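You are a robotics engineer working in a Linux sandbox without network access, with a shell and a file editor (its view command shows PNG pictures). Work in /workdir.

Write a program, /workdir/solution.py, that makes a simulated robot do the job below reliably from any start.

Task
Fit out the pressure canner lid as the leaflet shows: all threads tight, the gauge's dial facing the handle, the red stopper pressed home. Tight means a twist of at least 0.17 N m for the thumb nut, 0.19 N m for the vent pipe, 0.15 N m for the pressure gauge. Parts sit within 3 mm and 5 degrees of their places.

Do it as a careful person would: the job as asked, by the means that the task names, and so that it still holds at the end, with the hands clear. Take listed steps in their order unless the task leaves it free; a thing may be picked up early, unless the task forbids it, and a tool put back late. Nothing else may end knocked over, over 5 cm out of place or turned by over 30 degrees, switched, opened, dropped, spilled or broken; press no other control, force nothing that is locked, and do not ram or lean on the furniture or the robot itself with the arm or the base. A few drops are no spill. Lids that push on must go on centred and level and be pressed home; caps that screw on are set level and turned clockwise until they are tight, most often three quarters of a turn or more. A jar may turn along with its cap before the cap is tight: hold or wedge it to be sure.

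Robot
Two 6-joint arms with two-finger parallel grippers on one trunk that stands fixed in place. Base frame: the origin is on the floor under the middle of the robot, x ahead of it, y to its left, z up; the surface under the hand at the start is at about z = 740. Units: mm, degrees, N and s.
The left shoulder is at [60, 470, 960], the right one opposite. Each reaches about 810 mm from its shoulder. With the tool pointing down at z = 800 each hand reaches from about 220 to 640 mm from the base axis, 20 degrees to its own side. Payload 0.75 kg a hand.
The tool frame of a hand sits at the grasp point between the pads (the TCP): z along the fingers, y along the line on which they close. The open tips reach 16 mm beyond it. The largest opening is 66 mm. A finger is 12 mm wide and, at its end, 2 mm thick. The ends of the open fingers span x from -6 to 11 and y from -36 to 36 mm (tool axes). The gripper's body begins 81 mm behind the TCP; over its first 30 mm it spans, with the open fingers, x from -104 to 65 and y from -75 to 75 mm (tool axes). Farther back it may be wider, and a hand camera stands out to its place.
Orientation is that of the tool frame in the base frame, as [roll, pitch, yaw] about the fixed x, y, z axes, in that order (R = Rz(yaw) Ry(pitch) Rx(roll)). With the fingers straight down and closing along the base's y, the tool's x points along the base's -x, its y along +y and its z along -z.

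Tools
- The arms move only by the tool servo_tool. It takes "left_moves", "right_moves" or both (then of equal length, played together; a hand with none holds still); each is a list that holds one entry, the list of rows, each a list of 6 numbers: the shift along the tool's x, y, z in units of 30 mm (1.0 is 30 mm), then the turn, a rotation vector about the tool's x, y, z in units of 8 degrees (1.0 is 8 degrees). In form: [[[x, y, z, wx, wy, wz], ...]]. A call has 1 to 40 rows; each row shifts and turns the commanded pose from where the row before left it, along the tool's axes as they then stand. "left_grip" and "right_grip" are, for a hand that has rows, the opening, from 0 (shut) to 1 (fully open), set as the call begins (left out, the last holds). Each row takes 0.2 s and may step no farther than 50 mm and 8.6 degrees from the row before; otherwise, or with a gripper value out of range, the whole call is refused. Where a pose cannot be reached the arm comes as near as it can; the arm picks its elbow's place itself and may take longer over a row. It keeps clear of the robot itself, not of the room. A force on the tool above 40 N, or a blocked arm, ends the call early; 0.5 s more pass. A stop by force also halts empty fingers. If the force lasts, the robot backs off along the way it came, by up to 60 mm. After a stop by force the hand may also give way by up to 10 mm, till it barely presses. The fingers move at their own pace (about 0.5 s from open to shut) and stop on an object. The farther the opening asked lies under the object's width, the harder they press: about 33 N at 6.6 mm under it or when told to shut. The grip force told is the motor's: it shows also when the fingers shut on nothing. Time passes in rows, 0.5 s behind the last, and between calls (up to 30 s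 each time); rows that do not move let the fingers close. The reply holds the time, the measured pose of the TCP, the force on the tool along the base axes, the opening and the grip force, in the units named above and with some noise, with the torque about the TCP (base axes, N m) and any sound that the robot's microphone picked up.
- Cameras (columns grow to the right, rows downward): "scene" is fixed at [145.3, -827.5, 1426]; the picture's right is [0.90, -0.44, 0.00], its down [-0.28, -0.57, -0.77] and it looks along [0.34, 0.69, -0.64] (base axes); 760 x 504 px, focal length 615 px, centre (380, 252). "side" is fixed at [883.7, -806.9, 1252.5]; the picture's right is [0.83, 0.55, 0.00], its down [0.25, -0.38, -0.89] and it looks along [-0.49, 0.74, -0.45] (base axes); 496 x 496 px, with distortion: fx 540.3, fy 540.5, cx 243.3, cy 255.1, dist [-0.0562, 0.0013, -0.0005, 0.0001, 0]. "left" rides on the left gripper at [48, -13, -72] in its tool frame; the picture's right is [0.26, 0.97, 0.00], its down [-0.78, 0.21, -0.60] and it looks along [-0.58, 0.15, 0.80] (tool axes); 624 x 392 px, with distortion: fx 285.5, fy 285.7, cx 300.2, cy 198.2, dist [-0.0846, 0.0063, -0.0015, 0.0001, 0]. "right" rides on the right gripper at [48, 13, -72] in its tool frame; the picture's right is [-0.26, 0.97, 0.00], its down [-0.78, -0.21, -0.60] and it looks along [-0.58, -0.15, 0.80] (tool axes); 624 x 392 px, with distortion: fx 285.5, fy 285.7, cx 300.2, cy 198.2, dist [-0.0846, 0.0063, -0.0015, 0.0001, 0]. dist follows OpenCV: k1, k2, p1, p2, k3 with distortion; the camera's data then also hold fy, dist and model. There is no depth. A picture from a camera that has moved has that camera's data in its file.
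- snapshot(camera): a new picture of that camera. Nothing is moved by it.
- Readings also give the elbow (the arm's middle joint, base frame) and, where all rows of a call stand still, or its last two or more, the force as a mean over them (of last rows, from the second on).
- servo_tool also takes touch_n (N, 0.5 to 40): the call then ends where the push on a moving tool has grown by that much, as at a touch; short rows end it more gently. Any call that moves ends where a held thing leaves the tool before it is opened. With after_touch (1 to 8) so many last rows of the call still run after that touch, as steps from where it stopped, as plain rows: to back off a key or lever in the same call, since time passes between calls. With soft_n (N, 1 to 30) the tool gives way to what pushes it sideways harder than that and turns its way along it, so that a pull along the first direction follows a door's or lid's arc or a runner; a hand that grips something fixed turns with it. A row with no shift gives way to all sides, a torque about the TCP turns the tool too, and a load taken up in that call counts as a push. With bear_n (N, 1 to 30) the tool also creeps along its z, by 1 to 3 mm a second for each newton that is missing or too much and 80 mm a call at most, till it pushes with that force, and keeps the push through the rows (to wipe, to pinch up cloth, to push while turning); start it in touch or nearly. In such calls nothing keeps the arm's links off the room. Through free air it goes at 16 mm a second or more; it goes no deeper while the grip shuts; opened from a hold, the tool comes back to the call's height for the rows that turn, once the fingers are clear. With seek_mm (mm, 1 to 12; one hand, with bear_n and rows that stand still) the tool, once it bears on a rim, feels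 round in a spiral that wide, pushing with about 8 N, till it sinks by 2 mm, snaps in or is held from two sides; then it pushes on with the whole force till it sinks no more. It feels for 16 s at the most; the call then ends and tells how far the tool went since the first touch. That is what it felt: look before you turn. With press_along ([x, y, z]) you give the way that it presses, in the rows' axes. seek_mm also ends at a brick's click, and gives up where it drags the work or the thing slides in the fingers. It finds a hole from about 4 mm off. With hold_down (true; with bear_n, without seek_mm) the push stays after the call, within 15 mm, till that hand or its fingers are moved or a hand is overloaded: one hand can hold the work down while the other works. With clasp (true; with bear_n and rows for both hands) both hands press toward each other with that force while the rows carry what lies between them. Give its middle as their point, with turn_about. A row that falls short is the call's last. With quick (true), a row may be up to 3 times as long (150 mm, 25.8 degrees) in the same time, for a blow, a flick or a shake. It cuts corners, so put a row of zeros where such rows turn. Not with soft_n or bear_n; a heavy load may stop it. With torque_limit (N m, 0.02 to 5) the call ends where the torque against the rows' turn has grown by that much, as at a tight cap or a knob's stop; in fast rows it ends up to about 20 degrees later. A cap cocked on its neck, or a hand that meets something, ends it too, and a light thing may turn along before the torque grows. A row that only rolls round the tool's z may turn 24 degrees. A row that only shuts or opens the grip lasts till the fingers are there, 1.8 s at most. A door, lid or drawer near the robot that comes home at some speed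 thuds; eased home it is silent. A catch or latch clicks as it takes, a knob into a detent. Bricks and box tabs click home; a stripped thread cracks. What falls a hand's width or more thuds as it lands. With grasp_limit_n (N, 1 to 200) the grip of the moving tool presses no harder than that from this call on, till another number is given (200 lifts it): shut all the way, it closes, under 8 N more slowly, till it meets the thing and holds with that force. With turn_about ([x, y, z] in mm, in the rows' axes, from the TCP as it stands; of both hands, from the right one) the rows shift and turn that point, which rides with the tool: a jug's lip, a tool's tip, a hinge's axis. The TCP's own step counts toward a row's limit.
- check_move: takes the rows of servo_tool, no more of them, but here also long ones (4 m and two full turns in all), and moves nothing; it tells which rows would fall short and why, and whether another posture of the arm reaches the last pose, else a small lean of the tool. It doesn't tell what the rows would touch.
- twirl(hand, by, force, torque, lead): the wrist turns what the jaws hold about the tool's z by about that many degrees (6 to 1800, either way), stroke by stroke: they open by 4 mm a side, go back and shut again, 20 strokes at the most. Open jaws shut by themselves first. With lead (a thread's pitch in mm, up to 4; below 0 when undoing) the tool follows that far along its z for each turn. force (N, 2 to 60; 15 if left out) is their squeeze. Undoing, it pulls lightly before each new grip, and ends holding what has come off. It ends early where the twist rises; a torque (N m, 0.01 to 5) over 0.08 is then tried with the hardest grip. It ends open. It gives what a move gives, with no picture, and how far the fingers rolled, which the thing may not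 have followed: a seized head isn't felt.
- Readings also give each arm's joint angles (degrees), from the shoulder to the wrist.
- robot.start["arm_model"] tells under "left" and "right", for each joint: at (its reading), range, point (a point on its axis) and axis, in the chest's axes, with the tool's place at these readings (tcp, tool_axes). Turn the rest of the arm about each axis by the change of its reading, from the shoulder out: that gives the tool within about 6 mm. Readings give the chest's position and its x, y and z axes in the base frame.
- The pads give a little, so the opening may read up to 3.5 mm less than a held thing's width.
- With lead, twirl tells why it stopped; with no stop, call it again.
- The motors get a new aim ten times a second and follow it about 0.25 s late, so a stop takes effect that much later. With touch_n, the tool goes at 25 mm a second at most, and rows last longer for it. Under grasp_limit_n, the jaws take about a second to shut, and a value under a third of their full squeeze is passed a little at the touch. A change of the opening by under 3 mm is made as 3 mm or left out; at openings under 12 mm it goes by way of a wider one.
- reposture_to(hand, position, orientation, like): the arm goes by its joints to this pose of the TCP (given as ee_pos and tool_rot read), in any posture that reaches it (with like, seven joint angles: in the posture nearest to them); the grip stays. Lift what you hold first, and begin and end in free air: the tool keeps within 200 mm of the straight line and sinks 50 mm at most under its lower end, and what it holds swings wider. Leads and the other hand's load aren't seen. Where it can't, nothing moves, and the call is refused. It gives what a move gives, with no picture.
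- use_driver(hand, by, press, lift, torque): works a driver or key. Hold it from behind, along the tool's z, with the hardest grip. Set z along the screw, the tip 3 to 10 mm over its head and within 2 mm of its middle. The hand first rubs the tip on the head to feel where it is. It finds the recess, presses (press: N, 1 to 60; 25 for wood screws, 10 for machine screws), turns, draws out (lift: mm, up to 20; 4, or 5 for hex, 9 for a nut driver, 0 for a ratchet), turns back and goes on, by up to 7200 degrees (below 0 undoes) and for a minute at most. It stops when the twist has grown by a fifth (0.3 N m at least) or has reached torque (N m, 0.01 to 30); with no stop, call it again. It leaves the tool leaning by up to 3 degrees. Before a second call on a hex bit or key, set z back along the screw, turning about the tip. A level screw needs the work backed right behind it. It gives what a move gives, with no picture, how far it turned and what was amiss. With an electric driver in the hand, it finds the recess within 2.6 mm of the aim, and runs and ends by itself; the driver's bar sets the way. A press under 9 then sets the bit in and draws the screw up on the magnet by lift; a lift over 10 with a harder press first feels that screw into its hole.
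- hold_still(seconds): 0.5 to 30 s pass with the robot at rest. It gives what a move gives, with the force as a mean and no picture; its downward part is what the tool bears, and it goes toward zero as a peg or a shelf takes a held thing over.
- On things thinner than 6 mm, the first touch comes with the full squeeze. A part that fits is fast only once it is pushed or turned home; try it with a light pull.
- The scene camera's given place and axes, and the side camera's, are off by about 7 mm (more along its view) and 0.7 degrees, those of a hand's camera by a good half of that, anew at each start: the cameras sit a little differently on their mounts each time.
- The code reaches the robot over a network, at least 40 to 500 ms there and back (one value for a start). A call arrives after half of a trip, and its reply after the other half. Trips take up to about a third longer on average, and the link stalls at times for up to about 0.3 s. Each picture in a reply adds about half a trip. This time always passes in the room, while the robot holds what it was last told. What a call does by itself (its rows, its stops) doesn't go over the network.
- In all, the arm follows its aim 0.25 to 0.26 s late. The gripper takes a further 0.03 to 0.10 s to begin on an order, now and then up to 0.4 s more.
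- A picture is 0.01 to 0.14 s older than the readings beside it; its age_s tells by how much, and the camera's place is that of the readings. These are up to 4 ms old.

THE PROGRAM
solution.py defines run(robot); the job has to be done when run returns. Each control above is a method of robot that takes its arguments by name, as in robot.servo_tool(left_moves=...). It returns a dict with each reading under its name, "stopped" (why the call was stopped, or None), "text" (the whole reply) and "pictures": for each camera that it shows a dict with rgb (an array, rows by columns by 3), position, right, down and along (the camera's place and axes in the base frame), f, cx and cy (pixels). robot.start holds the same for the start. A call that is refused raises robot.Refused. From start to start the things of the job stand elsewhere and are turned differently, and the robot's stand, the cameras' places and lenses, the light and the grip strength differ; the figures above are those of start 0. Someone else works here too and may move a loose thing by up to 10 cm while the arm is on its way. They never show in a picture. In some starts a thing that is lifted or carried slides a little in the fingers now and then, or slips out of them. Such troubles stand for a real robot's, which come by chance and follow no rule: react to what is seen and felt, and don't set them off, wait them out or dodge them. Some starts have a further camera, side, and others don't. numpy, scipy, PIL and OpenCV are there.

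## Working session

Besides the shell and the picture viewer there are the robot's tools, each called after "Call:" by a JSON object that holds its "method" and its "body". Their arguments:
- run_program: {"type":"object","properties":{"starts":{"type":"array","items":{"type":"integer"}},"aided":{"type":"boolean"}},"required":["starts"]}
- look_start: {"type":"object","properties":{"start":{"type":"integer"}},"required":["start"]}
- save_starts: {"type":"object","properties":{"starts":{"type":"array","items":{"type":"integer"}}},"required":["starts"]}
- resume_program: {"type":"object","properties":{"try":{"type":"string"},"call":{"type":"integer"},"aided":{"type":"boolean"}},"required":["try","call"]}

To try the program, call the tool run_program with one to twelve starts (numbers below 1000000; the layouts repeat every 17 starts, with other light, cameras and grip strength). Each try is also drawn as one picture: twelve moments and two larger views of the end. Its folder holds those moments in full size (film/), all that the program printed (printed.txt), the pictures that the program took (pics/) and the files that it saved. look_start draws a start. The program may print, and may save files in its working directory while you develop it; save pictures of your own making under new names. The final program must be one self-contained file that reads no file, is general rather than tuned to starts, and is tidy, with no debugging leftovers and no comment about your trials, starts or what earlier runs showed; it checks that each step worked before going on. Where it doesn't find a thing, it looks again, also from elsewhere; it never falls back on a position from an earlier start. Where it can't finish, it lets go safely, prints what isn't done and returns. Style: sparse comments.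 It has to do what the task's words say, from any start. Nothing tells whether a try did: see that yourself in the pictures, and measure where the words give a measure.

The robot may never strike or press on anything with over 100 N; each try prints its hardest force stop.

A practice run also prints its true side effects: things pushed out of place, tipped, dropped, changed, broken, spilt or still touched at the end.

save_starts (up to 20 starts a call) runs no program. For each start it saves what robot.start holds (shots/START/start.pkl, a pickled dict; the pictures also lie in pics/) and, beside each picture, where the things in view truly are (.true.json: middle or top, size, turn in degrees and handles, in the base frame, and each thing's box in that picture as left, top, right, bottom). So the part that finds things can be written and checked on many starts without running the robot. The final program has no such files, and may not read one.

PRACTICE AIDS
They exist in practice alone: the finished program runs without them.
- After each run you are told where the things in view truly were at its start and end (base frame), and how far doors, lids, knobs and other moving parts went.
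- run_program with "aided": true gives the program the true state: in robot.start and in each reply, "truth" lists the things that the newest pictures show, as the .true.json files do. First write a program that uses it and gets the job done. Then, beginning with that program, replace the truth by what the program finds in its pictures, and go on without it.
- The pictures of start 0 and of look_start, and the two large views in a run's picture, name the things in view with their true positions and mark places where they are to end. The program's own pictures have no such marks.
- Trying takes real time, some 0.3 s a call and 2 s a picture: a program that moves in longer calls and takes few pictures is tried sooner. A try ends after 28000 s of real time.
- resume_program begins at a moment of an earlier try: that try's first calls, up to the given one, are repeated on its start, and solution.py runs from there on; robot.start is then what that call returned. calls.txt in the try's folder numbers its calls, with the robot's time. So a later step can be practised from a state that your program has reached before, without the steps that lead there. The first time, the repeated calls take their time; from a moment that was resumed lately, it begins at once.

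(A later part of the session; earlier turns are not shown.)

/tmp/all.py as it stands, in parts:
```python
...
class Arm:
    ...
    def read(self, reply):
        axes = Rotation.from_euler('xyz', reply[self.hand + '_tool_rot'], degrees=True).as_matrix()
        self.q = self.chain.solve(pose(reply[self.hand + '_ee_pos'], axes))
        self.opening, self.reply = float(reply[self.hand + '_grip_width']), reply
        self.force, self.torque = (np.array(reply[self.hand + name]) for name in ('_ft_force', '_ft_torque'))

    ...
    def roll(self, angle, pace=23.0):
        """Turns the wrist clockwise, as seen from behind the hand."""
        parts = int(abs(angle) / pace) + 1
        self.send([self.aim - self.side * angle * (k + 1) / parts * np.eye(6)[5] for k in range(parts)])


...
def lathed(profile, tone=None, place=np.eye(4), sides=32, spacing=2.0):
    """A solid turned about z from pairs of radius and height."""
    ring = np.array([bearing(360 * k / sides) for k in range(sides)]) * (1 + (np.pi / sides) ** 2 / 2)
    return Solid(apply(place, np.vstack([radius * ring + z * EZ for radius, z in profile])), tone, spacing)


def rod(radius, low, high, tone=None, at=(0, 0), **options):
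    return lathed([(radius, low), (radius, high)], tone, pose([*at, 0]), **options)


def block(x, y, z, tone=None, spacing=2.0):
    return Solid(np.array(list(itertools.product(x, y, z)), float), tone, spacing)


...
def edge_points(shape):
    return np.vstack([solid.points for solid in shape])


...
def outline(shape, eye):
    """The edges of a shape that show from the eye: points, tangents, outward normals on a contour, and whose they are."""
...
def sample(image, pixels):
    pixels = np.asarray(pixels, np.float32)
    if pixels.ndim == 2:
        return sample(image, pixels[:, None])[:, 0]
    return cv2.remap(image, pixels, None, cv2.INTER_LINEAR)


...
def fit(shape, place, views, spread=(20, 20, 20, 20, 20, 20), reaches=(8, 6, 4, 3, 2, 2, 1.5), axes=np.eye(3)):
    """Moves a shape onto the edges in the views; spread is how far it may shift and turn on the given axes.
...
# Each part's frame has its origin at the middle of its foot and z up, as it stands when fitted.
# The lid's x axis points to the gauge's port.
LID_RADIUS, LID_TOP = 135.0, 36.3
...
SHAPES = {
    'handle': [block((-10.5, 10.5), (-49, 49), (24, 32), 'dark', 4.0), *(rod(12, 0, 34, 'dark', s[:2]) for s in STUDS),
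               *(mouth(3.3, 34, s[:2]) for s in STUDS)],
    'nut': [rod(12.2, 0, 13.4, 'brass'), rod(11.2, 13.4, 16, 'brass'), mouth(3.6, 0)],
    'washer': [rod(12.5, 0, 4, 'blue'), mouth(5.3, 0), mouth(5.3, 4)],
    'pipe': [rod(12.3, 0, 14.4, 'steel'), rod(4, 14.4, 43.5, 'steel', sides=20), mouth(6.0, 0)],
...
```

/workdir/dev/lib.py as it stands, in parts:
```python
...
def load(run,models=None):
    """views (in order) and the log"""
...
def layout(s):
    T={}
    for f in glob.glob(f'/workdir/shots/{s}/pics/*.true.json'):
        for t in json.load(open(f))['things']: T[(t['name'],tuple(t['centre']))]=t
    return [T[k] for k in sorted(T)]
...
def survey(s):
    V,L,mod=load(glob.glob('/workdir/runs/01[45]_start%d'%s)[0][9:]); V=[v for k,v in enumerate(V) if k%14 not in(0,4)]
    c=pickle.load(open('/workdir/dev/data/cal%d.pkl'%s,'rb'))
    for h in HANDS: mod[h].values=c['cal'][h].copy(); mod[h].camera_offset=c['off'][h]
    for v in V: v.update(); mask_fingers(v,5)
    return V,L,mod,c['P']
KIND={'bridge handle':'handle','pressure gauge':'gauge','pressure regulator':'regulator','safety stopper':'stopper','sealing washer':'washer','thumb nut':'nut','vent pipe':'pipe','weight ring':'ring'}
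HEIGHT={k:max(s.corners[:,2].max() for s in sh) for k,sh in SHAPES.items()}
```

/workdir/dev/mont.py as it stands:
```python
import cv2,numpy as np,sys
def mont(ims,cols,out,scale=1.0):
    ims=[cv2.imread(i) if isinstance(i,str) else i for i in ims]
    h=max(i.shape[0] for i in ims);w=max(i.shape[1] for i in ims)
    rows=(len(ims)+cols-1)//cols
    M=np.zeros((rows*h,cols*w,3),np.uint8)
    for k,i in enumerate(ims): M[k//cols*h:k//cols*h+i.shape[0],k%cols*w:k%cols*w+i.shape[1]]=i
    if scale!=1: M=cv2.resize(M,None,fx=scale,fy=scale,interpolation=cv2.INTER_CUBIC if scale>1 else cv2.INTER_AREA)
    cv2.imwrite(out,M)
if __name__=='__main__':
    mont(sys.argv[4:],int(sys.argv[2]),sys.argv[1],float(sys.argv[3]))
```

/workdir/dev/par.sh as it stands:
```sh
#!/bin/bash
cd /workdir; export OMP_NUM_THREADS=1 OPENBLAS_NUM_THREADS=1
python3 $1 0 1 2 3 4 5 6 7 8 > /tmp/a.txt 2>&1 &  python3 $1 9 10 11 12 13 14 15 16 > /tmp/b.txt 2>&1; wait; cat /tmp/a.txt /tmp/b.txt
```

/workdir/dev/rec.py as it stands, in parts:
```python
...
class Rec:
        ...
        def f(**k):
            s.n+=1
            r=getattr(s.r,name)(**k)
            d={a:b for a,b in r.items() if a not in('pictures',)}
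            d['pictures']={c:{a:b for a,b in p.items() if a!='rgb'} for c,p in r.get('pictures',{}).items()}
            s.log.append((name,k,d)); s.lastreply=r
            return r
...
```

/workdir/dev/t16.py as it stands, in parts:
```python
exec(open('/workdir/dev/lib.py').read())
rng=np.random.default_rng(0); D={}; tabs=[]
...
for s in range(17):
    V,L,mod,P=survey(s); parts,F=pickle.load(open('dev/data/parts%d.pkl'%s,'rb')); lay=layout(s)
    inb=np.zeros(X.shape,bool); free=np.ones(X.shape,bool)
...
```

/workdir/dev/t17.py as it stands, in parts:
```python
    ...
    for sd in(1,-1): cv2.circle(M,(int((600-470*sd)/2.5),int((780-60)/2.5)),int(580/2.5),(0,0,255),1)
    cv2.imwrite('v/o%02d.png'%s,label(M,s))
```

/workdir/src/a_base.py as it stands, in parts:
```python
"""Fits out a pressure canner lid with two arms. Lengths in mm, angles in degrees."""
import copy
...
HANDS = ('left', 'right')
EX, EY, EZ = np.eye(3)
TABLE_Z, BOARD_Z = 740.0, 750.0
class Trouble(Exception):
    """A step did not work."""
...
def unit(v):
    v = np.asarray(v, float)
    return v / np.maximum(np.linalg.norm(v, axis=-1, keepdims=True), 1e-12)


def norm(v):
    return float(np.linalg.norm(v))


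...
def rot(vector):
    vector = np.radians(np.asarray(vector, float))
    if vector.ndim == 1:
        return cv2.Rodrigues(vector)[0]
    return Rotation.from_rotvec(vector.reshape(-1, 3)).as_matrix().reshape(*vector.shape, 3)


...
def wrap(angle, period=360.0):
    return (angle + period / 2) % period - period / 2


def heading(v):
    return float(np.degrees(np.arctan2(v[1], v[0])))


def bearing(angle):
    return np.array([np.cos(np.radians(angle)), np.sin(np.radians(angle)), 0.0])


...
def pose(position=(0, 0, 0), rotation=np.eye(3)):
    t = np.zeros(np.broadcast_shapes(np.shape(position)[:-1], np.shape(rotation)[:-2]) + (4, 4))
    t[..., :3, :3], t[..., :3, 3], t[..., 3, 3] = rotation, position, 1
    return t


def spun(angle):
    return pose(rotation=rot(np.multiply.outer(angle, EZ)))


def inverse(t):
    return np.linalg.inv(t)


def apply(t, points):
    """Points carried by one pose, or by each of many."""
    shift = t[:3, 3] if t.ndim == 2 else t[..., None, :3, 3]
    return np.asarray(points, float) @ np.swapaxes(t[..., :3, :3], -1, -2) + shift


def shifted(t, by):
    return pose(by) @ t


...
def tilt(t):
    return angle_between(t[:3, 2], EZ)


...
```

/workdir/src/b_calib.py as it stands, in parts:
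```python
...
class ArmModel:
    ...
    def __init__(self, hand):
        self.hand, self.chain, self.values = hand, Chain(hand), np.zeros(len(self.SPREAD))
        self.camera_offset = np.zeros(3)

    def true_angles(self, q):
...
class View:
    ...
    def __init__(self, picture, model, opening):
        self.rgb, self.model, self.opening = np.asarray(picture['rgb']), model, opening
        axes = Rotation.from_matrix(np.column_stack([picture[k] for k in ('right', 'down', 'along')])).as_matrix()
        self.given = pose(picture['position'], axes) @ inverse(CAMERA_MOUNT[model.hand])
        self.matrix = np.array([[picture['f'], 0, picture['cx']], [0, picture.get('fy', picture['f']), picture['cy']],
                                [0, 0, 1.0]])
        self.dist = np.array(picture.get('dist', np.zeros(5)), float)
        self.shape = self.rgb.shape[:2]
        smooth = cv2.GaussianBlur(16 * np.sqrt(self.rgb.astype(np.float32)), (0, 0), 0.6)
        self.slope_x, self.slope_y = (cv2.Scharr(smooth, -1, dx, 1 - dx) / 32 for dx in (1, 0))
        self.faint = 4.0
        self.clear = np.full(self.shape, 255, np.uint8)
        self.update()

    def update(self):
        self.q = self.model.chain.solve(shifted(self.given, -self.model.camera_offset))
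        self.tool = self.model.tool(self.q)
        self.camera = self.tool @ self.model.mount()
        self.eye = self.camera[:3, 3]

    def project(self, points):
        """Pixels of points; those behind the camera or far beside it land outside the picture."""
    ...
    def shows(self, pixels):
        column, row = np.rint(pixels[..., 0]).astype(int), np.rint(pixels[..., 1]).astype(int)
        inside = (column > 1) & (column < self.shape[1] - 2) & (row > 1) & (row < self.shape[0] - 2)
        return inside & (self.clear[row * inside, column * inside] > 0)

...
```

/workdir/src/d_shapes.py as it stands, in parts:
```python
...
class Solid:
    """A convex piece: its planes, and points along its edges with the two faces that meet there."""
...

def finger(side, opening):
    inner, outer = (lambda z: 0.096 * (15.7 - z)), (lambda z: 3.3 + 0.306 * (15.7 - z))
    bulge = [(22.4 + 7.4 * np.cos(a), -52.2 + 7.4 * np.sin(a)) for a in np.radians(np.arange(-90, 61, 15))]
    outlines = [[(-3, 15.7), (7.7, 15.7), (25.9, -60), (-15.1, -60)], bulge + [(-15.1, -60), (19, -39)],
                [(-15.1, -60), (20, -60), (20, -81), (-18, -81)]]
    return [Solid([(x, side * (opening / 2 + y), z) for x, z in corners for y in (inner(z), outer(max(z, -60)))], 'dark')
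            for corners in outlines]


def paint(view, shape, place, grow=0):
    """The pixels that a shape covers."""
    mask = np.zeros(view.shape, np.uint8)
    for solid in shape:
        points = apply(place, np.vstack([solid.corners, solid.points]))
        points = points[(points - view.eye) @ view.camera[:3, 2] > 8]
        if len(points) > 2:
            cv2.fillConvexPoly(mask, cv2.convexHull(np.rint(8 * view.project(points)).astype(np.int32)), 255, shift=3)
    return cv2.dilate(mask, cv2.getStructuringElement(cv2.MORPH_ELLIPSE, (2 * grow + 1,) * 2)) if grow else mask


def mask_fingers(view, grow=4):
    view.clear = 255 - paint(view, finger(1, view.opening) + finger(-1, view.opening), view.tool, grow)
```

```bash
cd /workdir && cat > src/e_parts.py <<'EOF'


# ---------------------------------------------------------------- the lid and its parts

# Each part's frame has its origin at the middle of its foot and z up, as it stands when fitted.
# The lid's x axis points to the gauge's port.
LID_RADIUS, LID_TOP, BOSS_TOP = 135.0, 36.3, 43.0
STUDS = [np.array([0.0, 58.0, 80.0]), np.array([0.0, -58.0, 80.0])]
GAUGE_PORT, VENT_PORT = np.array([76.0, 0.0, 55.5]), np.array([-72.0, 30.0, 55.5])
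SAFETY_PORT = np.array([-66.0, -50.0, 46.0])


def mouth(radius, z, at=(0, 0)):
    return rod(radius, z - 0.06, z + 0.06, None, at, sides=20)


def port(at):
    return [rod(13.5, LID_TOP, BOSS_TOP, 'steel', at[:2]),
            lathed([(4.7, BOSS_TOP), (4.7, at[2] - 1), (4.0, at[2])], 'brass', pose([*at[:2], 0]), 20, 1.0)]


LID_BODY = [rod(LID_RADIUS, 0, 9, 'steel', sides=90, spacing=10),
            lathed([(127, 9), (108, LID_TOP)], 'steel', sides=90, spacing=50)]
LID_FITTINGS = [rod(12.9, LID_TOP, SAFETY_PORT[2], 'steel', SAFETY_PORT[:2]), mouth(5.8, SAFETY_PORT[2], SAFETY_PORT[:2]),
                *port(GAUGE_PORT), *port(VENT_PORT), *(rod(2.8, LID_TOP, s[2], 'steel', s[:2], sides=16) for s in STUDS)]
LID = LID_BODY + LID_FITTINGS

BOARD = [block((-150, 150), (-110, 110), (-10, 0), 'board', 8.0)]
WASHER_STANDS = np.array([[-30.0, 30.0, 7.0], [-30.0, -30.0, 7.0]])
WASHER_RACK = [block((x - 17, x + 17), (y - 5, y + 5), (0, z)) for x, y, z in WASHER_STANDS] + [rod(10, 0, 9, at=(-100, 40))]
PEG = [rod(4.5, 0, 9, at=(95, -30))]


class Kind:
    """A kind of part.
    mark: a tone, and the middle and radius of a patch that has it.
    rests: the tilts at which it lies about.
    holds: where the fingers may close: middle, direction, width."""

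    def __init__(self, name, count, shape, mark, rests, holds, is_round=True):
        self.name, self.count, self.shape, self.rests, self.holds = name, count, shape, rests, holds
        self.tone, self.mark, self.patch = mark[0], np.array([0, 0, mark[1]], float), mark[2]
        self.points, self.round = edge_points(shape), is_round
        self.height = self.points[:, 2].max()
        self.middle = self.height / 2 * EZ
        self.flip = pose(self.height * EZ, rot(180 * EY))

    def attitudes(self):
        arm = np.linalg.norm(self.points - self.mark, axis=1).max()
        headings = np.linspace(0, 360, int(max(arm, 10)), endpoint=False)
        return [rot(h * EZ) @ rot(t * EY) for t in self.rests for h in (headings if t % 180 or not self.round else [0])]


HANDLE = Kind('handle', 1, [block((-10.5, 10.5), (-49, 49), (24, 32), 'dark', 4.0),
                            *(rod(12, 0, 34, 'dark', s[:2]) for s in STUDS), *(mouth(3.3, 34, s[:2]) for s in STUDS)],
              ('dark', 26, 22), (0, 90, 180), [((0, y, 27.5), EX, 21) for y in (0, 30, -30)], is_round=False)
NUT = Kind('thumb nut', 2, [rod(12.2, 0, 13.4, 'brass'), rod(11.2, 13.4, 16, 'brass'), mouth(3.6, 0)],
           ('brass', 8, 10), (0, 30, 90), [((0, 0, 8), EY, 24.4)])
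WASHER = Kind('washer', 2, [rod(12.5, 0, 4, 'blue'), mouth(5.3, 0), mouth(5.3, 4)],
              ('blue', 3, 12), (0, 25), [((0, 0, 3), EY, 25)])
PIPE = Kind('vent pipe', 1, [rod(12.3, 0, 14.4, 'steel'), rod(4, 14.4, 43.5, 'steel', sides=20), mouth(6.0, 0)],
            ('steel', 9, 9), (0, 88, 105, 122), [((0, 0, 7.5), EY, 24.6)])
GAUGE = Kind('gauge', 1, [lathed([(26, -11), (28, -9), (28, 9), (26, 11)], 'steel', pose([0, 0, 46], rot(90 * EY)), 48, 4.0),
                          lathed([(11.1, 0), (11.1, 14.6), (5.4, 20.3)], 'brass'), mouth(6.0, 0)],
             ('brass', 9, 9), (0, 90),
             [((0, 0, 50), EX, 22), ((0, 0, 46), EY, 56), ((0, 0, 7), EY, 22.2), ((0, 0, 7), EX, 22.2)], is_round=False)
STOPPER = Kind('stopper', 1, [lathed([(10.3, 8), (10.3, 16.2), (5, 18)], 'red'), rod(5.3, 0, 8, 'red', sides=20)],
               ('red', 12, 8), (0, 30, 65, 90, 180), [((0, 0, 13.5), EY, 20.6)])
REGULATOR = Kind('regulator', 1, [rod(18.9, 0, 5, 'steel'), rod(9.4, 5, 28, 'steel'),
                                  lathed([(9, 28), (9, 42.5), (7, 46)], 'dark')],
                 ('dark', 37, 7), (0, 15, 103), [((0, 0, 22), EY, 18.8)])
RING = Kind('weight ring', 2, [rod(21, 0, 10, 'brass', sides=48), mouth(10.6, 0), mouth(10.6, 10)],
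            ('brass', 8, 19), (0, 22), [((0, 0, 6), EY, 42)])
KINDS = [HANDLE, GAUGE, RING, REGULATOR, NUT, WASHER, STOPPER, PIPE]
EOF
cat > src/f_finder.py <<'EOF'


# ---------------------------------------------------------------- finding things

# Middle and spread of each tone: logarithms of red over green, blue over green and brightness, against the table.
TONES = {'table': ((0, -0.01, -0.1), (0.04, 0.05, 0.35)), 'board': ((0.22, -0.23, 0), (0.08, 0.1, 0.3)),
         'steel': ((0.13, 0, 0.05), (0.05, 0.06, 0.35)), 'dark': ((0.13, -0.03, -1.1), (0.1, 0.11, 0.3)),
         'brass': ((0.34, -1.05, -0.45), (0.14, 0.32, 0.6)), 'blue': ((-0.44, 0.33, -0.25), (0.15, 0.1, 0.5)),
         'red': ((1.3, -0.15, -0.7), (0.3, 0.16, 0.5))}
TONE = {name: k for k, name in enumerate(TONES)}
SLANTS = 8
CORNER, EXTENT, CELL = np.array([150.0, -720.0]), (720, 1440), 3
GRID = np.dstack(np.mgrid[:EXTENT[0]:CELL, :EXTENT[1]:CELL]) + CORNER


def level(z):
    return np.dstack([GRID, np.full(GRID.shape[:2], z)])


def log_colour(rgb):
    red, green, blue = np.moveaxis(np.log(rgb.astype(np.float32) + 4), -1, 0)
    return np.stack([red - green, blue - green, (red + green + blue) / 3], -1)


def seen_from_above(view, points):
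    pixels, offset = view.project(points), view.eye - points
    return pixels, view.shows(pixels) & (offset[..., 2] > 0.45 * np.linalg.norm(offset, axis=-1))


def table_colour(views):
    """The commonest colour that these views show at the table's height."""
    colours = []
    for view in views:
        pixels, seen = seen_from_above(view, level(TABLE_Z)[50:200:3, ::3])
        colours.append(log_colour(sample(view.rgb, pixels))[seen])
    colours = np.vstack(colours)
    counts, reds, blues = np.histogram2d(colours[:, 0], colours[:, 1], 80, [(-0.6, 0.6)] * 2)
    row, column = np.unravel_index(ndimage.gaussian_filter(counts, 1.5).argmax(), counts.shape)
    return np.median(colours[np.hypot(colours[:, 0] - reds[row], colours[:, 1] - blues[column]) < 0.05], 0)


def layers(view):
    """Per pixel, from 0 to 255: how likely each tone is, then how clear an edge of each slant is."""
    if view.layers is None:
        colour = log_colour(cv2.GaussianBlur(view.rgb, (0, 0), 0.7)) - view.model.table_colour
        odds = np.array([np.exp(-0.5 * (((colour - middle) / spread) ** 2).sum(2)) for middle, spread in np.float32([*TONES.values()])])
        edges = []
        for x, y, _ in np.float32([bearing(180 * k / SLANTS) for k in range(SLANTS)]):
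            across, along = view.slope_y * x - view.slope_x * y, view.slope_x * x + view.slope_y * y
            energy = (across ** 2 - 3 * along ** 2).sum(2).clip(0)
            edges.append(cv2.GaussianBlur(energy / (energy + 50), (0, 0), 0.8))
        view.layers = np.uint8(255 * np.concatenate([odds / (odds.sum(0) + 0.01), edges]) * (view.clear > 0))
    return view.layers


def votes(views, z):
    """For each tone, how much of it the views show at each place of a level."""
    points = level(z)
    total, count = np.zeros((len(TONES), *GRID.shape[:2]), np.float32), np.zeros(GRID.shape[:2])
    for view in views:
        pixels, seen = seen_from_above(view, points)
        column, row = np.rint(pixels[seen]).astype(int).T
        total[:, seen] += layers(view)[:len(TONES), row, column]
        count += seen
    return total / (255 * np.maximum(count, 2))


def disc(radius):
    span = np.arange(-int(radius) - 1, int(radius) + 2)
    return np.float32(np.hypot(span[:, None], span) <= radius)


def stand_out(image, inner, outer, rest):
    """The mean of an image over one mask, plus that of another image over the rim that a wider mask adds."""
    rim = outer - np.pad(inner, (len(outer) - len(inner)) // 2)
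    return cv2.filter2D(np.float32(image), -1, inner / inner.sum()) + cv2.filter2D(np.float32(rest), -1, rim / rim.sum())


def match(shape, place, view, shifts):
    """How well a view shows the shape's edges and tones, for each shift of its pose."""
    points, tangents, outward, owner = outline(shape, apply(inverse(place), view.eye))
    some = np.linspace(0, len(points) - 1, min(len(points), 70)).astype(int)
    pixels, along, out = (view.project(apply(place, points[some] + 0.1 * step)) for step in (0, tangents[some], outward[some]))
    along = unit(along - pixels)
    normals = along[:, ::-1] * [1, -1]
    normals *= np.sign((normals * (out - pixels)).sum(1, keepdims=True))
    slant = np.rint(np.arctan2(along[:, 1], along[:, 0]) * SLANTS / np.pi).astype(int) % SLANTS
    tone = np.array([TONE.get(solid.tone, -1) for solid in shape])[owner[some]]
    rim = (tone >= 0) & outward[some].any(1)
    layer = np.r_[len(TONES) + slant, tone[rim], tone[rim]]
    weight = np.r_[np.full(len(some), 1 / len(some)), np.repeat([0.5, -0.5], rim.sum()) / max(rim.sum(), 1)]
    at = np.vstack([pixels, (pixels - 2 * normals)[rim], (pixels + 2.5 * normals)[rim]])
    middle = apply(place, points.mean(0))
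    at = np.rint(at + (view.project(middle + shifts) - view.project(middle))[:, None]).astype(int)
    return layers(view)[layer, at[..., 1].clip(0, view.shape[0] - 1), at[..., 0].clip(0, view.shape[1] - 1)] @ weight / 255


def best_views(views, point, count=5):
    around = point + 14 * np.array([0 * EX, EX, -EX, EY, -EY])
    views = [v for v in views if v.eye[2] > point[2] + 30 and v.shows(v.project(around)).mean() > 0.7]
    return sorted(views, key=lambda v: norm(v.eye - point) ** 2 / (v.eye[2] - point[2]))[:count]


def search(shape, places, views, reach, rise=6, tries=4):
    """The pose near one of the places that fits the views best, and its score (about 1 for a clear find)."""
    if not views:
        return places[0], 0.0
    flat, heights = np.arange(-reach, reach + 1, 2.0), np.arange(-rise, rise + 1, 3.0)
    shifts = np.array(list(itertools.product(flat, flat, heights)))
    scores = np.array([sum(match(shape, place, view, shifts) for view in views) for place in places])
    found = []
    for k in np.argsort(-scores.max(1))[:tries]:
        place, share, _ = fit(shape, shifted(places[k], shifts[scores[k].argmax()]), views, (4, 4, 4, 10, 10, 10),
                              (4, 3, 2, 2, 1.5))
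        found.append((place, share / 2 + np.mean([match(shape, place, view, np.zeros((1, 3))) for view in views])))
    return max(found, key=lambda f: f[1])


def search_part(kind, point, views, reach=6):
    """Tries a part in all its attitudes with its mark near a point."""
    places = [pose(point - attitude @ kind.mark, attitude) for attitude in kind.attitudes()]
    return search(kind.shape, places, best_views(views, point), reach + (0 if kind is not HANDLE else 12))


def find_lid(views, ground):
    steel, table = ground[TONE['steel']], ground[TONE['table']] + ground[TONE['board']]
    score = stand_out(steel, disc(125 / CELL), disc(160 / CELL), table)
    centre = np.r_[GRID[np.unravel_index(score.argmax(), score.shape)], TABLE_Z]
    views = best_views(views, centre + LID_TOP * EZ, 8)
    if not views:
        raise Trouble('the lid is not in view')
    centre = fit(LID_BODY, pose(centre), views, (15, 15, 3, 0.3, 0.3, 0.01), (16, 12, 8, 6, 4, 3, 2))[0][:3, 3]
    place, score = search(LID_FITTINGS, pose(centre) @ spun(np.arange(0, 360, 3.0)), views, 2, 3)
    place, share, _ = fit(LID, pose(place[:3, 3]) @ spun(heading(place[:3, 0])), views, (3, 3, 3, 0.3, 0.3, 2), (4, 3, 2, 2, 1.5))
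    return place, score


def find_boards(views, ground):
    span = np.dstack(np.mgrid[-72:73, -72:73]) * CELL
    headings, scores = np.arange(-90, 90, 3.0), []
    for turn in headings:
        inside = np.abs(span @ rot(turn * EZ)[:2, :2]) - [150, 110]
        scores.append(stand_out(ground[TONE['board']], np.float32(inside.max(2) < 0), np.float32(inside.max(2) < 20),
                                ground[TONE['table']]))
    scores, boards = np.array(scores), []
    while scores.max() > 1.1:
        turn, *cell = np.unravel_index(scores.argmax(), scores.shape)
        centre = np.r_[GRID[tuple(cell)], BOARD_Z]
        scores[:, np.linalg.norm(GRID - centre[:2], axis=2) < 200] = 0
        boards.append(fit(BOARD, pose(centre) @ spun(headings[turn]), best_views(views, centre, 8), (6, 6, 3, 0.4, 0.4, 3))[0])
    return boards


def patches(kind, tones, heights, free):
    """Places, the likeliest first, where the views agree on a patch of the kind's tone."""
    inner, outer = disc(kind.patch / CELL), disc((kind.patch + 12) / CELL)
    scores = np.array([stand_out(image, inner, outer, -0.5 * image * (kind.round and kind is not PIPE))
                       for image in tones[:, TONE[kind.tone]]]) * free
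    best, layer = scores.max(0), scores.argmax(0)
    peaks = np.argwhere((best == ndimage.maximum_filter(best, 7)) & (best > 0.12))
    return [np.r_[GRID[i, j], heights[layer[i, j]]] for i, j in sorted(peaks, key=lambda p: -best[tuple(p)])]
EOF
python3 - <<'EOF'
p='/workdir/src/b_calib.py'; s=open(p).read()
s=s.replace("        self.camera_offset = np.zeros(3)\n","        self.camera_offset, self.table_colour = np.zeros(3), np.zeros(3)\n")
s=s.replace("        self.faint = 4.0\n","        self.faint, self.layers = 4.0, None\n")
open(p,'w').write(s)
p='/workdir/dev/lib.py'; s=open(p).read()
s=s.replace("HEIGHT={k","K=dict(handle=HANDLE,gauge=GAUGE,regulator=REGULATOR,stopper=STOPPER,washer=WASHER,nut=NUT,pipe=PIPE,ring=RING); SHAPES={k:v.shape for k,v in K.items()}\nHEIGHT={k")
s=s.replace("    return V,L,mod,c['P']","    for h in HANDS: mod[h].table_colour=table_colour([v for v in V if v.model.hand==h])\n    return V,L,mod,c['P']")
open(p,'w').write(s)
EOF
cat > dev/t20.py <<'EOF'
exec(open('/workdir/dev/lib.py').read())
cv2.setNumThreads(1)
for s in map(int,sys.argv[1:]):
    V,L,mod,P=survey(s); parts,F=pickle.load(open('dev/data/parts%d.pkl'%s,'rb')); lay=layout(s); t0=time.time()
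    H=np.arange(746,792,7.); T=np.array([votes(V,z) for z in H]); t1=time.time()
    lid,sc=find_lid(V,T[1]); t2=time.time(); B=find_boards(V,T[0]); t3=time.time()
    t=[t for t in lay if t['name']=='canner lid'][0]; o='%d lid %.2f %s %.1f tilt %.2f'%(s,sc,(lid[:3,3]-apply(F,t['centre'])+[0,0,40]).round(1),wrap(heading(lid[:3,0])-t['yaw']-90-heading(F[:3,0])),tilt(lid))
    for b in B:
        t=min((t for t in lay if 'board' in t['name']),key=lambda t:norm(t['centre']-b[:3,3])); o+=' B%s %.0f'%((b[:3,3]-apply(F,[*t['centre'][:2],750])).round(0),wrap(heading(b[:3,0])-t['yaw']-90-heading(F[:3,0])))
    o+=' t %.0f %.0f %.0f |'%(t1-t0,t2-t1,t3-t2)
    free=np.ones(GRID.shape[:2],bool)
    for n,k in K.items():
        c=patches(k,T,H,free)
        for kk,Tp,_ in parts:
            if kk==n:
                d=np.array([norm((x-apply(Tp,k.mark))[:2]) for x in c]); i=d.argmin(); o+=' %s#%d(%.0f,%.0f)'%(n[:2],i,d[i],c[i][2]-apply(Tp,k.mark)[2])
    print(o)
    if s in(0,12):
        cols=np.array([(0,160,0),(0,140,255),(200,200,200),(120,0,120),(0,255,255),(255,0,0),(0,0,255)]); cv2.imwrite('v/o%02d.png'%s,cv2.resize(np.einsum('kij,kc->ijc',T[1],cols)[::-1,::-1].astype(np.uint8),None,fx=2,fy=2))
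EOF
time dev/par.sh dev/t20.py; python3 dev/mont.py v/m.png 1 1 v/o00.png v/o12.png
```

```text
0 lid 0.76 [ 0.1 -0.7 -1.3] -0.3 tilt 0.44 B[-0. -0. -1.] 0 B[ 0. -0. -1.] -0 t 4 3 1 | ha#9(48,-8) ga#2(7,-2) re#0(2,-6) st#0(4,6) wa#0(2,0) wa#1(2,0) nu#2(2,-1) nu#1(4,3) pi#106(0,6) ri#2(1,-11) ri#0(1,3)
1 lid 0.23 [322.1   8.7   5.4] 2.6 tilt 0.11 B[-0.  0. -1.] 0 B[-0. -0. -1.] 0 t 5 3 1 | ha#10(44,-15) ga#2(6,3) re#0(3,-2) st#0(2,6) wa#1(0,-2) wa#0(0,-2) nu#1(3,9) nu#0(2,-1) pi#50(3,10) ri#4(6,-8) ri#3(4,-8)
2 lid 0.25 [289.3 172.6   8.6] -158.2 tilt 0.16 B[ 0. -0. -1.] -0 B[ 0. -1. -1.] -0 t 4 3 1 | ha#13(37,-12) ga#2(10,4) re#0(1,-1) st#0(3,3) wa#1(1,-3) wa#0(1,-3) nu#1(3,-1) nu#0(3,-1) pi#36(3,1) ri#3(4,-6) ri#0(2,-7)
3 lid 0.82 [-0.  -0.2 -1.2] 0.3 tilt 0.12 B[ 0.  1. -1.] -0 B[-0. -1. -1.] -0 t 4 3 1 | ha#9(33,-3) ga#6(2,-0) re#2(1,-4) st#0(2,6) wa#0(1,1) wa#1(1,1) nu#0(5,-3) nu#4(5,-2) pi#130(5,5) ri#0(2,-10) ri#2(1,-11)
4 lid 0.29 [-0.8 14.1 -0.3] -12.4 tilt 0.19 B[-0. -0. -2.] -0 B[-0. -1. -1.] 0 t 4 3 1 | ha#10(16,4) ga#2(4,6) re#3(2,-6) st#0(0,5) wa#0(2,-1) wa#1(2,-1) nu#0(2,2) nu#1(3,2) pi#7(1,4) ri#0(4,-6) ri#1(3,-4)
5 lid 0.20 [ 1.2 17.4 -3.2] 161.7 tilt 0.14 B[-1. -0. -1.] 0 B[ 0. -1. -1.] -0 t 5 3 1 | ha#10(8,3) ga#2(4,19) re#3(5,1) st#0(1,0) wa#1(2,2) wa#0(1,1) nu#0(3,4) nu#2(3,-3) pi#19(2,5) ri#0(5,-4) ri#2(4,-4)
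6 lid 0.84 [ 0.  -1.2 -1.1] 0.5 tilt 0.65 B[ 0. -0. -2.] 0 B[ 0. -0. -1.] -0 t 4 3 1 | ha#8(29,1) ga#2(7,8) re#5(2,2) st#0(4,2) wa#0(0,-3) wa#1(2,-3) nu#1(2,6) nu#0(1,-3) pi#100(4,9) ri#2(7,-6) ri#0(5,-5)
7 lid 0.36 [ 3.8 26.7 -2.2] 178.3 tilt 0.24 B[ 0. -0. -1.] 0 B[ 0.  0. -1.] 0 t 4 3 1 | ha#12(45,-7) ga#2(5,3) re#0(1,-8) st#0(2,8) wa#0(1,-2) wa#1(1,-2) nu#1(5,2) nu#0(4,1) pi#27(3,9) ri#1(2,-6) ri#4(2,-7)
8 lid 0.84 [-0.4  0.3 -0.7] 0.1 tilt 0.15 B[ 0. -0. -1.] 0 B[-0.  1. -1.] -0 t 4 3 1 | ha#11(17,-16) ga#4(5,-1) re#0(3,-4) st#0(4,6) wa#1(1,0) wa#0(1,0) nu#1(3,2) nu#0(3,2) pi#94(2,-4) ri#3(1,-9) ri#1(0,-10)
9 lid 0.22 [262.3 191.8  -6.9] 5.0 tilt 0.18 B[-1. -0. -1.] -1 B[-0. -1. -1.] -0 t 4 3 1 | ha#18(5,-7) ga#9(1,6) re#0(1,-5) st#0(1,7) wa#0(2,1) wa#1(1,1) nu#0(1,2) nu#1(6,2) pi#46(4,13) ri#2(8,-4) ri#0(2,-10)
10 lid 0.88 [-0.6  0.5  0.1] -0.5 tilt 0.38 B[ 0. -1. -0.] -0 B[ 1.  0. -0.] -0 t 5 3 1 | ha#8(43,-13) ga#2(6,5) re#0(1,-0) st#0(3,4) wa#1(1,-1) wa#0(1,-1) nu#0(2,2) nu#1(0,1) pi#91(7,-5) ri#2(5,-6) ri#3(5,-6)
11 lid 0.78 [-0.1 -1.  -0.5] 0.1 tilt 0.52 B[-0. -1. -1.] -0 B[-0.  1. -1.] 0 t 4 3 1 | ha#9(44,3) ga#1(5,3) re#0(2,-2) st#0(1,5) wa#0(1,-0) wa#1(2,-1) nu#1(3,-4) nu#0(3,-6) pi#111(2,7) ri#0(3,-7) ri#3(4,-8)
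12 lid 0.18 [412.8 -96.5   0.8] 129.3 tilt 0.09 B[ 0. -1. -1.] 0 B[ 0.  0. -2.] -0 t 4 2 1 | ha#7(51,-10) ga#1(6,-1) re#1(4,2) st#0(1,4) wa#1(2,-1) wa#0(1,-1) nu#0(3,4) nu#2(6,2) pi#36(3,10) ri#0(5,-14) ri#1(3,-5)
13 lid 0.86 [ 0.  -0.3 -0.6] -0.3 tilt 0.52 B[ 1. -0. -1.] -0 B[ 0. -0. -1.] -0 t 4 3 1 | ha#15(44,-5) ga#5(4,4) re#0(2,-1) st#0(0,6) wa#0(2,0) wa#1(1,1) nu#0(3,3) nu#1(6,2) pi#132(3,5) ri#3(4,-6) ri#0(5,-7)
14 lid 0.83 [ 0.  -0.2 -1.1] 0.3 tilt 0.22 B[ 0.  1. -1.] -0 B[ 0. -0. -1.] -0 t 4 3 1 | ha#9(44,-13) ga#4(4,-1) re#0(1,0) st#0(1,4) wa#0(1,-1) wa#1(1,-1) nu#1(4,-0) nu#0(2,2) pi#93(4,3) ri#1(0,2) ri#0(3,-3)
15 lid 0.24 [405.9   7.3   1.3] 26.4 tilt 0.15 B[-0. -0. -1.] -0 B[-0.  2. -0.] -0 t 4 1 1 | ha#16(44,2) ga#7(6,4) re#0(1,-8) st#0(2,3) wa#1(1,1) wa#0(1,0) nu#1(4,4) nu#0(3,9) pi#101(8,5) ri#0(4,7) ri#1(3,1)
16 lid 0.84 [-0.8  0.1 -0.5] 0.5 tilt 0.28 B[-0.  0. -0.] 1 B[-0. -1. -1.] 0 t 4 3 1 | ha#8(18,-16) ga#1(7,-0) re#0(2,3) st#0(3,2) wa#0(2,1) wa#1(1,1) nu#2(4,4) nu#0(2,3) pi#96(7,-2) ri#2(1,-11) ri#1(6,-4)
real	1m25.692s
user	2m36.214s
sys	0m1.217s
```

View /workdir/v/m.png

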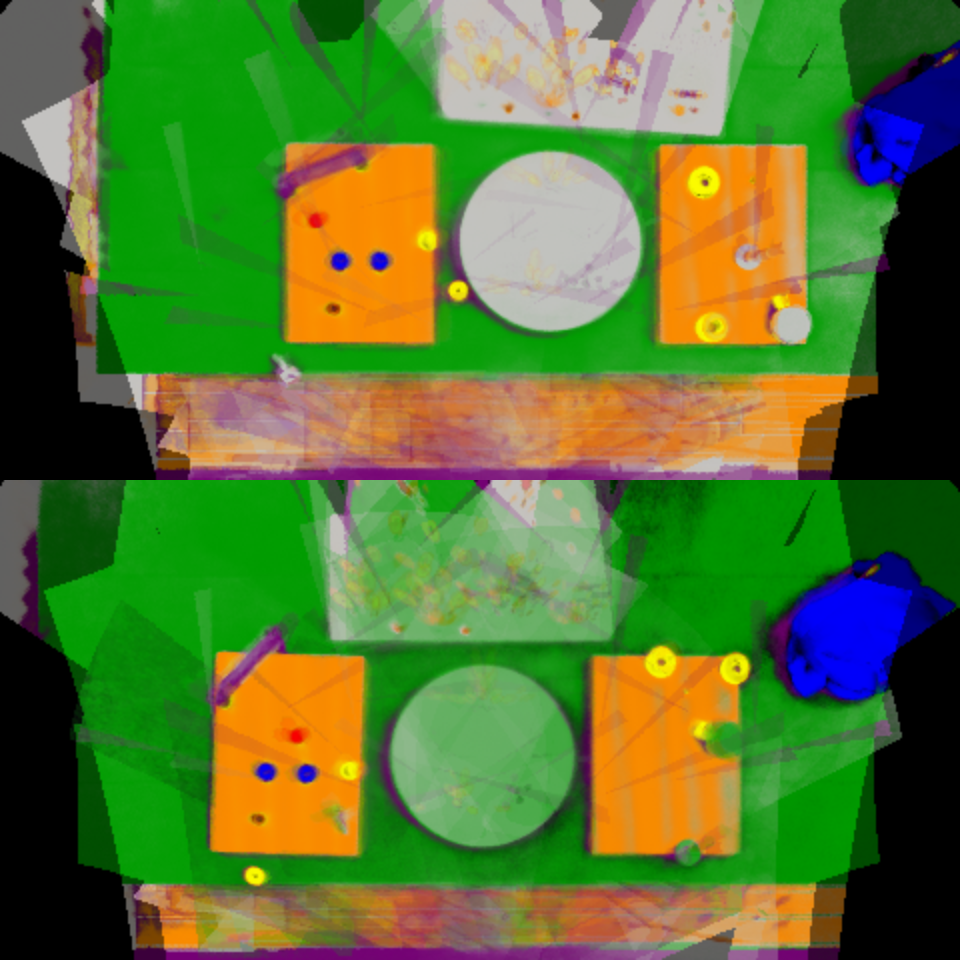

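```bash
cd /workdir && cat > dev/t21.py <<'EOF'
exec(open('/workdir/dev/lib.py').read())
V,L,mod,P=survey(12); ims=[]
for v in (V[1],V[14]):
    im=v.rgb[...,::-1].copy(); im[cv2.morphologyEx(v.clear,cv2.MORPH_GRADIENT,np.ones((2,2)))>0]=(0,0,255); ims.append(im)
for s in (12,15,1):
  V,L,mod,P=survey(s)
  for h in HANDS:
    c=[]
    for v in V:
        if v.model.hand==h:
            px,seen=seen_from_above(v,level(740)[50:200:3,::3]); c.append(log_colour(sample(v.rgb,px))[seen])
    c=np.vstack(c); H=np.histogram2d(c[:,0],c[:,1],120,[(-.6,.6)]*2)[0]; print(s,h,mod[h].table_colour)
    im=cv2.applyColorMap((255*np.sqrt(H/H.max())).astype(np.uint8),cv2.COLORMAP_JET); ims.append(cv2.resize(im,(312,312),interpolation=0))
mont(ims[:2]+[np.hstack(ims[2:4]),np.hstack(ims[4:6])],2,'v/m.png')
EOF
python3 dev/t21.py
```

```text
12 left [-0.15 -0.01  4.9 ]
12 right [ 0.01 -0.    5.31]
15 left [-0.04  0.03  5.31]
15 right [-0.14  0.02  5.14]
1 left [-0.11 -0.05  4.77]
1 right [-0.01 -0.02  5.17]
```

View /workdir/v/m.png

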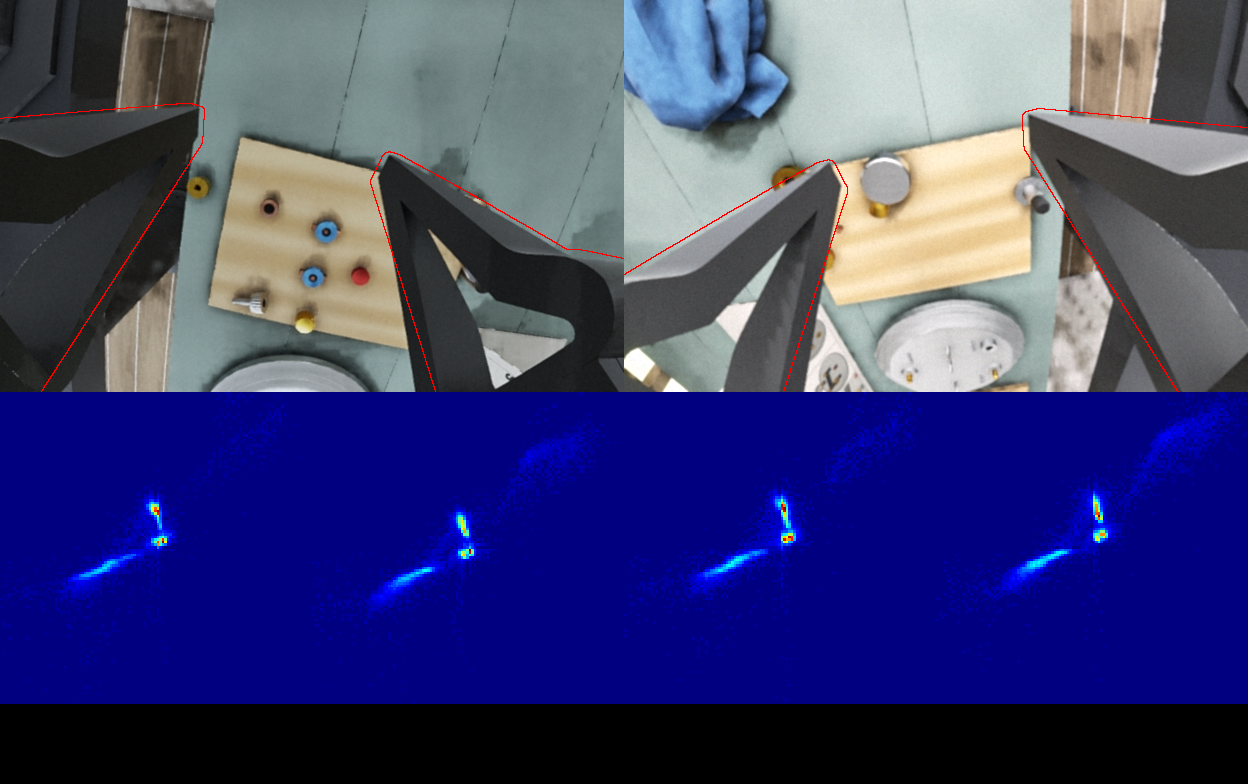

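```bash
cd /workdir && python3 - <<'EOF'
p='/workdir/src/d_shapes.py'; s=open(p).read()
a=s.index('def finger('); b=s.index('def paint(')
s=s[:a]+'''def fingers(opening, travel=0.0):
    """Both fingers at an opening, with the room that they need to open farther."""
    inner, outer = (lambda z: 0.096 * (15.7 - z)), (lambda z: travel / 2 + 3.3 + 0.306 * (15.7 - max(z, -60)))
    bulge = [(22.4 + 7.4 * np.cos(a), -52.2 + 7.4 * np.sin(a)) for a in np.radians(np.arange(-90, 61, 30))]
    outlines = [[(-3, 15.7), (7.7, 15.7), (25.9, -60), (-23.5, -60)], bulge + [(-15, -60), (19, -39)],
                [(-23.5, -60), (20, -60), (20, -81), (-29, -81)]]
    return [Solid([(x, side * (opening / 2 + y), z) for x, z in corners for y in (inner(z), outer(z))], 'dark', spacing)
            for side in (1, -1) for corners, spacing in zip(outlines, (3.0, 12.0, 15.0))]


'''+s[b:]
s=s.replace("finger(1, view.opening) + finger(-1, view.opening)","fingers(view.opening)")
open(p,'w').write(s)
p='/workdir/src/f_finder.py'; s=open(p).read()
a=s.index('# Middle and spread'); b=s.index('TONE = ')
s=s[:a]+'''# Middle and spread of each tone: logarithms of red over green, blue over green and brightness, against a middle grey.
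TONES = {'table': ((-0.125, -0.02, -0.1), (0.045, 0.05, 0.35)), 'board': ((0.11, -0.25, 0), (0.08, 0.1, 0.3)),
         'steel': ((0.015, -0.015, 0.05), (0.04, 0.06, 0.35)), 'dark': ((0.02, -0.04, -1.15), (0.1, 0.11, 0.3)),
         'brass': ((0.23, -1.07, -0.45), (0.14, 0.32, 0.6)), 'blue': ((-0.55, 0.31, -0.25), (0.15, 0.1, 0.5)),
         'red': ((1.2, -0.17, -0.7), (0.3, 0.16, 0.5))}
'''+s[b:]
a=s.index('def table_colour'); b=s.index('def layers')
s=s[:a]+'''def middle_grey(views):
    """How a camera renders the lid's grey, which is the commonest hue beside that of the table."""
    colours = []
    for view in views:
        pixels, seen = seen_from_above(view, level(TABLE_Z)[50:200:3, ::3])
        colours.append(log_colour(sample(view.rgb, pixels))[seen])
    colours = np.vstack(colours)
    counts, reds, blues = np.histogram2d(colours[:, 0], colours[:, 1], 80, [(-0.4, 0.4)] * 2)
    pairs = ndimage.gaussian_filter(counts, 1) * (1 + np.roll(ndimage.gaussian_filter(counts, 3), (12, 2), (0, 1)))
    row, column = np.unravel_index(pairs.argmax(), counts.shape)
    return np.array([reds[row] + 0.005, blues[column] + 0.005, np.median(colours[:, 2])])


'''+s[b:]
s=s.replace('model.table_colour','model.grey')
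open(p,'w').write(s)
EOF
sed -i 's/self.table_colour/self.grey/' src/b_calib.py; sed -i 's/mod\[h\].table_colour=table_colour/mod[h].grey=middle_grey/' dev/lib.py
cat > dev/t21.py <<'EOF'
exec(open('/workdir/dev/lib.py').read())
ims=[]
V,L,mod,P=survey(12)
V5,_,_=load('016')
for h in HANDS: V5[0].model.values=np.array(pickle.load(open('dev/data/cal7.pkl','rb'))['cal']['right']); V5[0].model.camera_offset=np.array(pickle.load(open('dev/data/cal7.pkl','rb'))['off']['right'])
V5[0].update(); V5[3].update()
for v in (V[1],V[14],V5[0],V5[3]):
    mask_fingers(v,1); im=v.rgb[...,::-1].copy(); im[cv2.morphologyEx(v.clear,cv2.MORPH_GRADIENT,np.ones((2,2)))>0]=(0,0,255); ims.append(im)
mont(ims,2,'v/m.png')
EOF
python3 dev/t21.py; time dev/par.sh dev/t20.py | cut -c1-250
```

```text
0 lid 0.76 [ 0.1 -0.7 -1.3] -0.3 tilt 0.44 B[ 0. -0. -1.] -0 B[-0. -0. -1.] 0 t 5 3 1 | ha#8(45,-8) ga#3(7,-2) re#0(2,-6) st#0(1,6) wa#0(2,0) wa#1(2,0) nu#1(2,-1) nu#2(4,3) pi#94(0,6) ri#2(1,-11) ri#0(1,3)
1 lid 0.87 [ 0.2 -0.5 -0.8] -0.4 tilt 0.16 B[-0.  0. -1.] 0 B[-0. -0. -1.] 0 t 4 3 1 | ha#14(48,-1) ga#2(6,3) re#0(2,-2) st#0(2,6) wa#1(0,-2) wa#0(0,-2) nu#1(3,9) nu#0(2,-1) pi#135(3,3) ri#4(6,-8) ri#1(4,-8)
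2 lid 0.77 [-0.6 -0.6 -0.4] 0.3 tilt 0.20 B[ 0. -1. -1.] -0 B[ 0. -0. -1.] -0 t 4 3 1 | ha#11(34,-12) ga#2(10,4) re#0(1,-1) st#0(3,3) wa#1(1,-3) wa#0(1,-3) nu#1(3,-1) nu#0(3,-1) pi#90(3,1) ri#3(4,-6) ri#0(3,-7)
3 lid 0.83 [-0.1 -0.2 -1.3] 0.3 tilt 0.17 B[ 0.  1. -1.] 0 B[-0. -1. -1.] -0 t 5 3 1 | ha#9(33,-3) ga#7(2,-0) re#1(1,3) st#0(2,6) wa#1(1,1) wa#0(1,1) nu#1(5,-3) nu#3(7,-2) pi#79(2,5) ri#0(2,-10) ri#1(4,-11)
4 lid 0.77 [-1.3 -0.7 -0.3] -0.5 tilt 0.49 B[-0. -1. -1.] 0 B[-0. -0. -2.] -0 t 5 3 1 | ha#11(1,4) ga#2(4,6) re#3(2,-6) st#0(0,5) wa#1(2,-1) wa#0(2,-1) nu#0(2,2) nu#2(3,2) pi#84(3,4) ri#1(4,-6) ri#0(3,-4)
5 lid 0.82 [-0.7 -0.5 -1.1] -0.3 tilt 0.54 B[-1. -0. -1.] 0 B[ 0. -1. -1.] -0 t 4 3 1 | ha#10(13,10) ga#2(4,19) re#0(2,-6) st#0(1,7) wa#1(2,2) wa#0(1,1) nu#1(3,4) nu#0(1,4) pi#109(2,5) ri#0(5,-4) ri#3(4,-4)
6 lid 0.83 [ 0.  -1.2 -1.1] 0.5 tilt 0.66 B[ 0. -0. -2.] 0 B[ 0. -0. -1.] -0 t 4 3 1 | ha#12(27,1) ga#2(7,8) re#2(2,2) st#0(4,2) wa#0(0,-3) wa#1(2,-3) nu#2(2,6) nu#0(4,-3) pi#76(4,9) ri#2(7,-6) ri#0(5,-5)
7 lid 0.84 [ 0.  -0.5 -0.8] 0.3 tilt 0.11 B[ 0. -0. -1.] 0 B[ 0. -0. -1.] 0 t 4 3 1 | ha#9(3,0) ga#2(5,3) re#0(4,-1) st#0(2,8) wa#0(1,-2) wa#1(2,-2) nu#1(2,2) nu#0(4,1) pi#120(3,9) ri#1(2,-6) ri#4(5,-7)
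8 lid 0.84 [-0.4  0.3 -0.7] 0.1 tilt 0.16 B[ 0. -0. -1.] 0 B[-0.  1. -1.] -0 t 5 3 1 | ha#16(33,-9) ga#2(5,-1) re#0(3,-4) st#0(1,6) wa#1(1,0) wa#0(1,0) nu#1(3,2) nu#0(3,2) pi#90(2,-4) ri#2(1,-9) ri#1(3,-10)
9 lid 0.82 [-0.7 -1.4 -1.5] -0.6 tilt 0.42 B[-1. -0. -1.] -1 B[-0. -1. -1.] -0 t 5 3 1 | ha#16(13,-7) ga#9(7,-1) re#0(1,-5) st#0(1,7) wa#0(2,1) wa#1(1,1) nu#1(1,2) nu#0(6,2) pi#124(2,6) ri#2(5,31) ri#0(2,-10)
10 lid 0.85 [-0.4  0.7 -0.1] -0.5 tilt 0.46 B[ 0. -1. -0.] -0 B[ 1.  0. -0.] -0 t 4 3 1 | ha#8(43,-13) ga#2(6,5) re#0(1,-0) st#0(3,4) wa#1(1,-1) wa#0(1,-1) nu#0(2,2) nu#2(0,1) pi#94(7,-5) ri#3(5,-6) ri#0(5,-6)
11 lid 0.76 [-0.  -1.  -0.5] 0.1 tilt 0.51 B[-0.  1. -1.] 0 B[-0. -1. -1.] -0 t 4 3 1 | ha#8(44,-4) ga#1(5,3) re#0(2,-2) st#0(1,5) wa#0(1,-0) wa#1(2,-1) nu#1(3,-4) nu#0(3,-6) pi#100(2,7) ri#1(3,-7) ri#3(3,-8)
12 lid 0.75 [-0.4 -0.4 -0.8] -0.1 tilt 0.35 B[ 0. -1. -1.] 0 B[ 0.  0. -2.] -0 t 4 3 1 | ha#6(51,-10) ga#2(6,-1) re#0(2,-5) st#0(1,4) wa#1(2,-1) wa#0(1,-1) nu#0(3,4) nu#2(6,2) pi#95(5,3) ri#0(3,-7) ri#1(3,-5)
13 lid 0.85 [ 0.  -0.3 -0.6] -0.3 tilt 0.51 B[ 0. -0. -1.] -0 B[ 1. -0. -1.] -0 t 5 3 1 | ha#14(44,-5) ga#5(4,4) re#0(2,-1) st#0(0,6) wa#0(2,0) wa#1(1,1) nu#0(3,3) nu#1(6,2) pi#117(2,5) ri#3(4,-6) ri#1(5,-7)
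14 lid 0.83 [ 0.  -0.2 -1.1] 0.3 tilt 0.21 B[ 0.  1. -1.] -0 B[ 0. -0. -1.] -0 t 4 3 1 | ha#11(44,-13) ga#4(4,-1) re#0(1,0) st#0(1,4) wa#0(1,-1) wa#1(1,-1) nu#1(4,-0) nu#0(1,2) pi#91(4,3) ri#1(6,-5) ri#0(3,-3)
15 lid 0.58 [-0.4  0.5 -0.9] -0.5 tilt 0.17 B[-0.  2. -0.] -0 B[-0. -0. -1.] -0 t 4 3 1 | ha#13(41,2) ga#6(6,4) re#0(1,-8) st#0(2,-4) wa#1(1,1) wa#0(1,0) nu#1(5,4) nu#0(3,9) pi#91(2,5) ri#0(2,7) ri#2(3,1)
16 lid 0.83 [-0.8  0.1 -0.5] 0.5 tilt 0.28 B[-0.  0. -0.] 1 B[-0. -1. -1.] 0 t 4 3 1 | ha#11(18,-16) ga#1(7,-0) re#0(2,3) st#0(3,2) wa#1(2,1) wa#0(1,1) nu#1(4,4) nu#0(2,3) pi#81(4,5) ri#4(1,-11) ri#1(6,-4)
real	1m25.312s
user	2m36.892s
sys	0m1.770s
```

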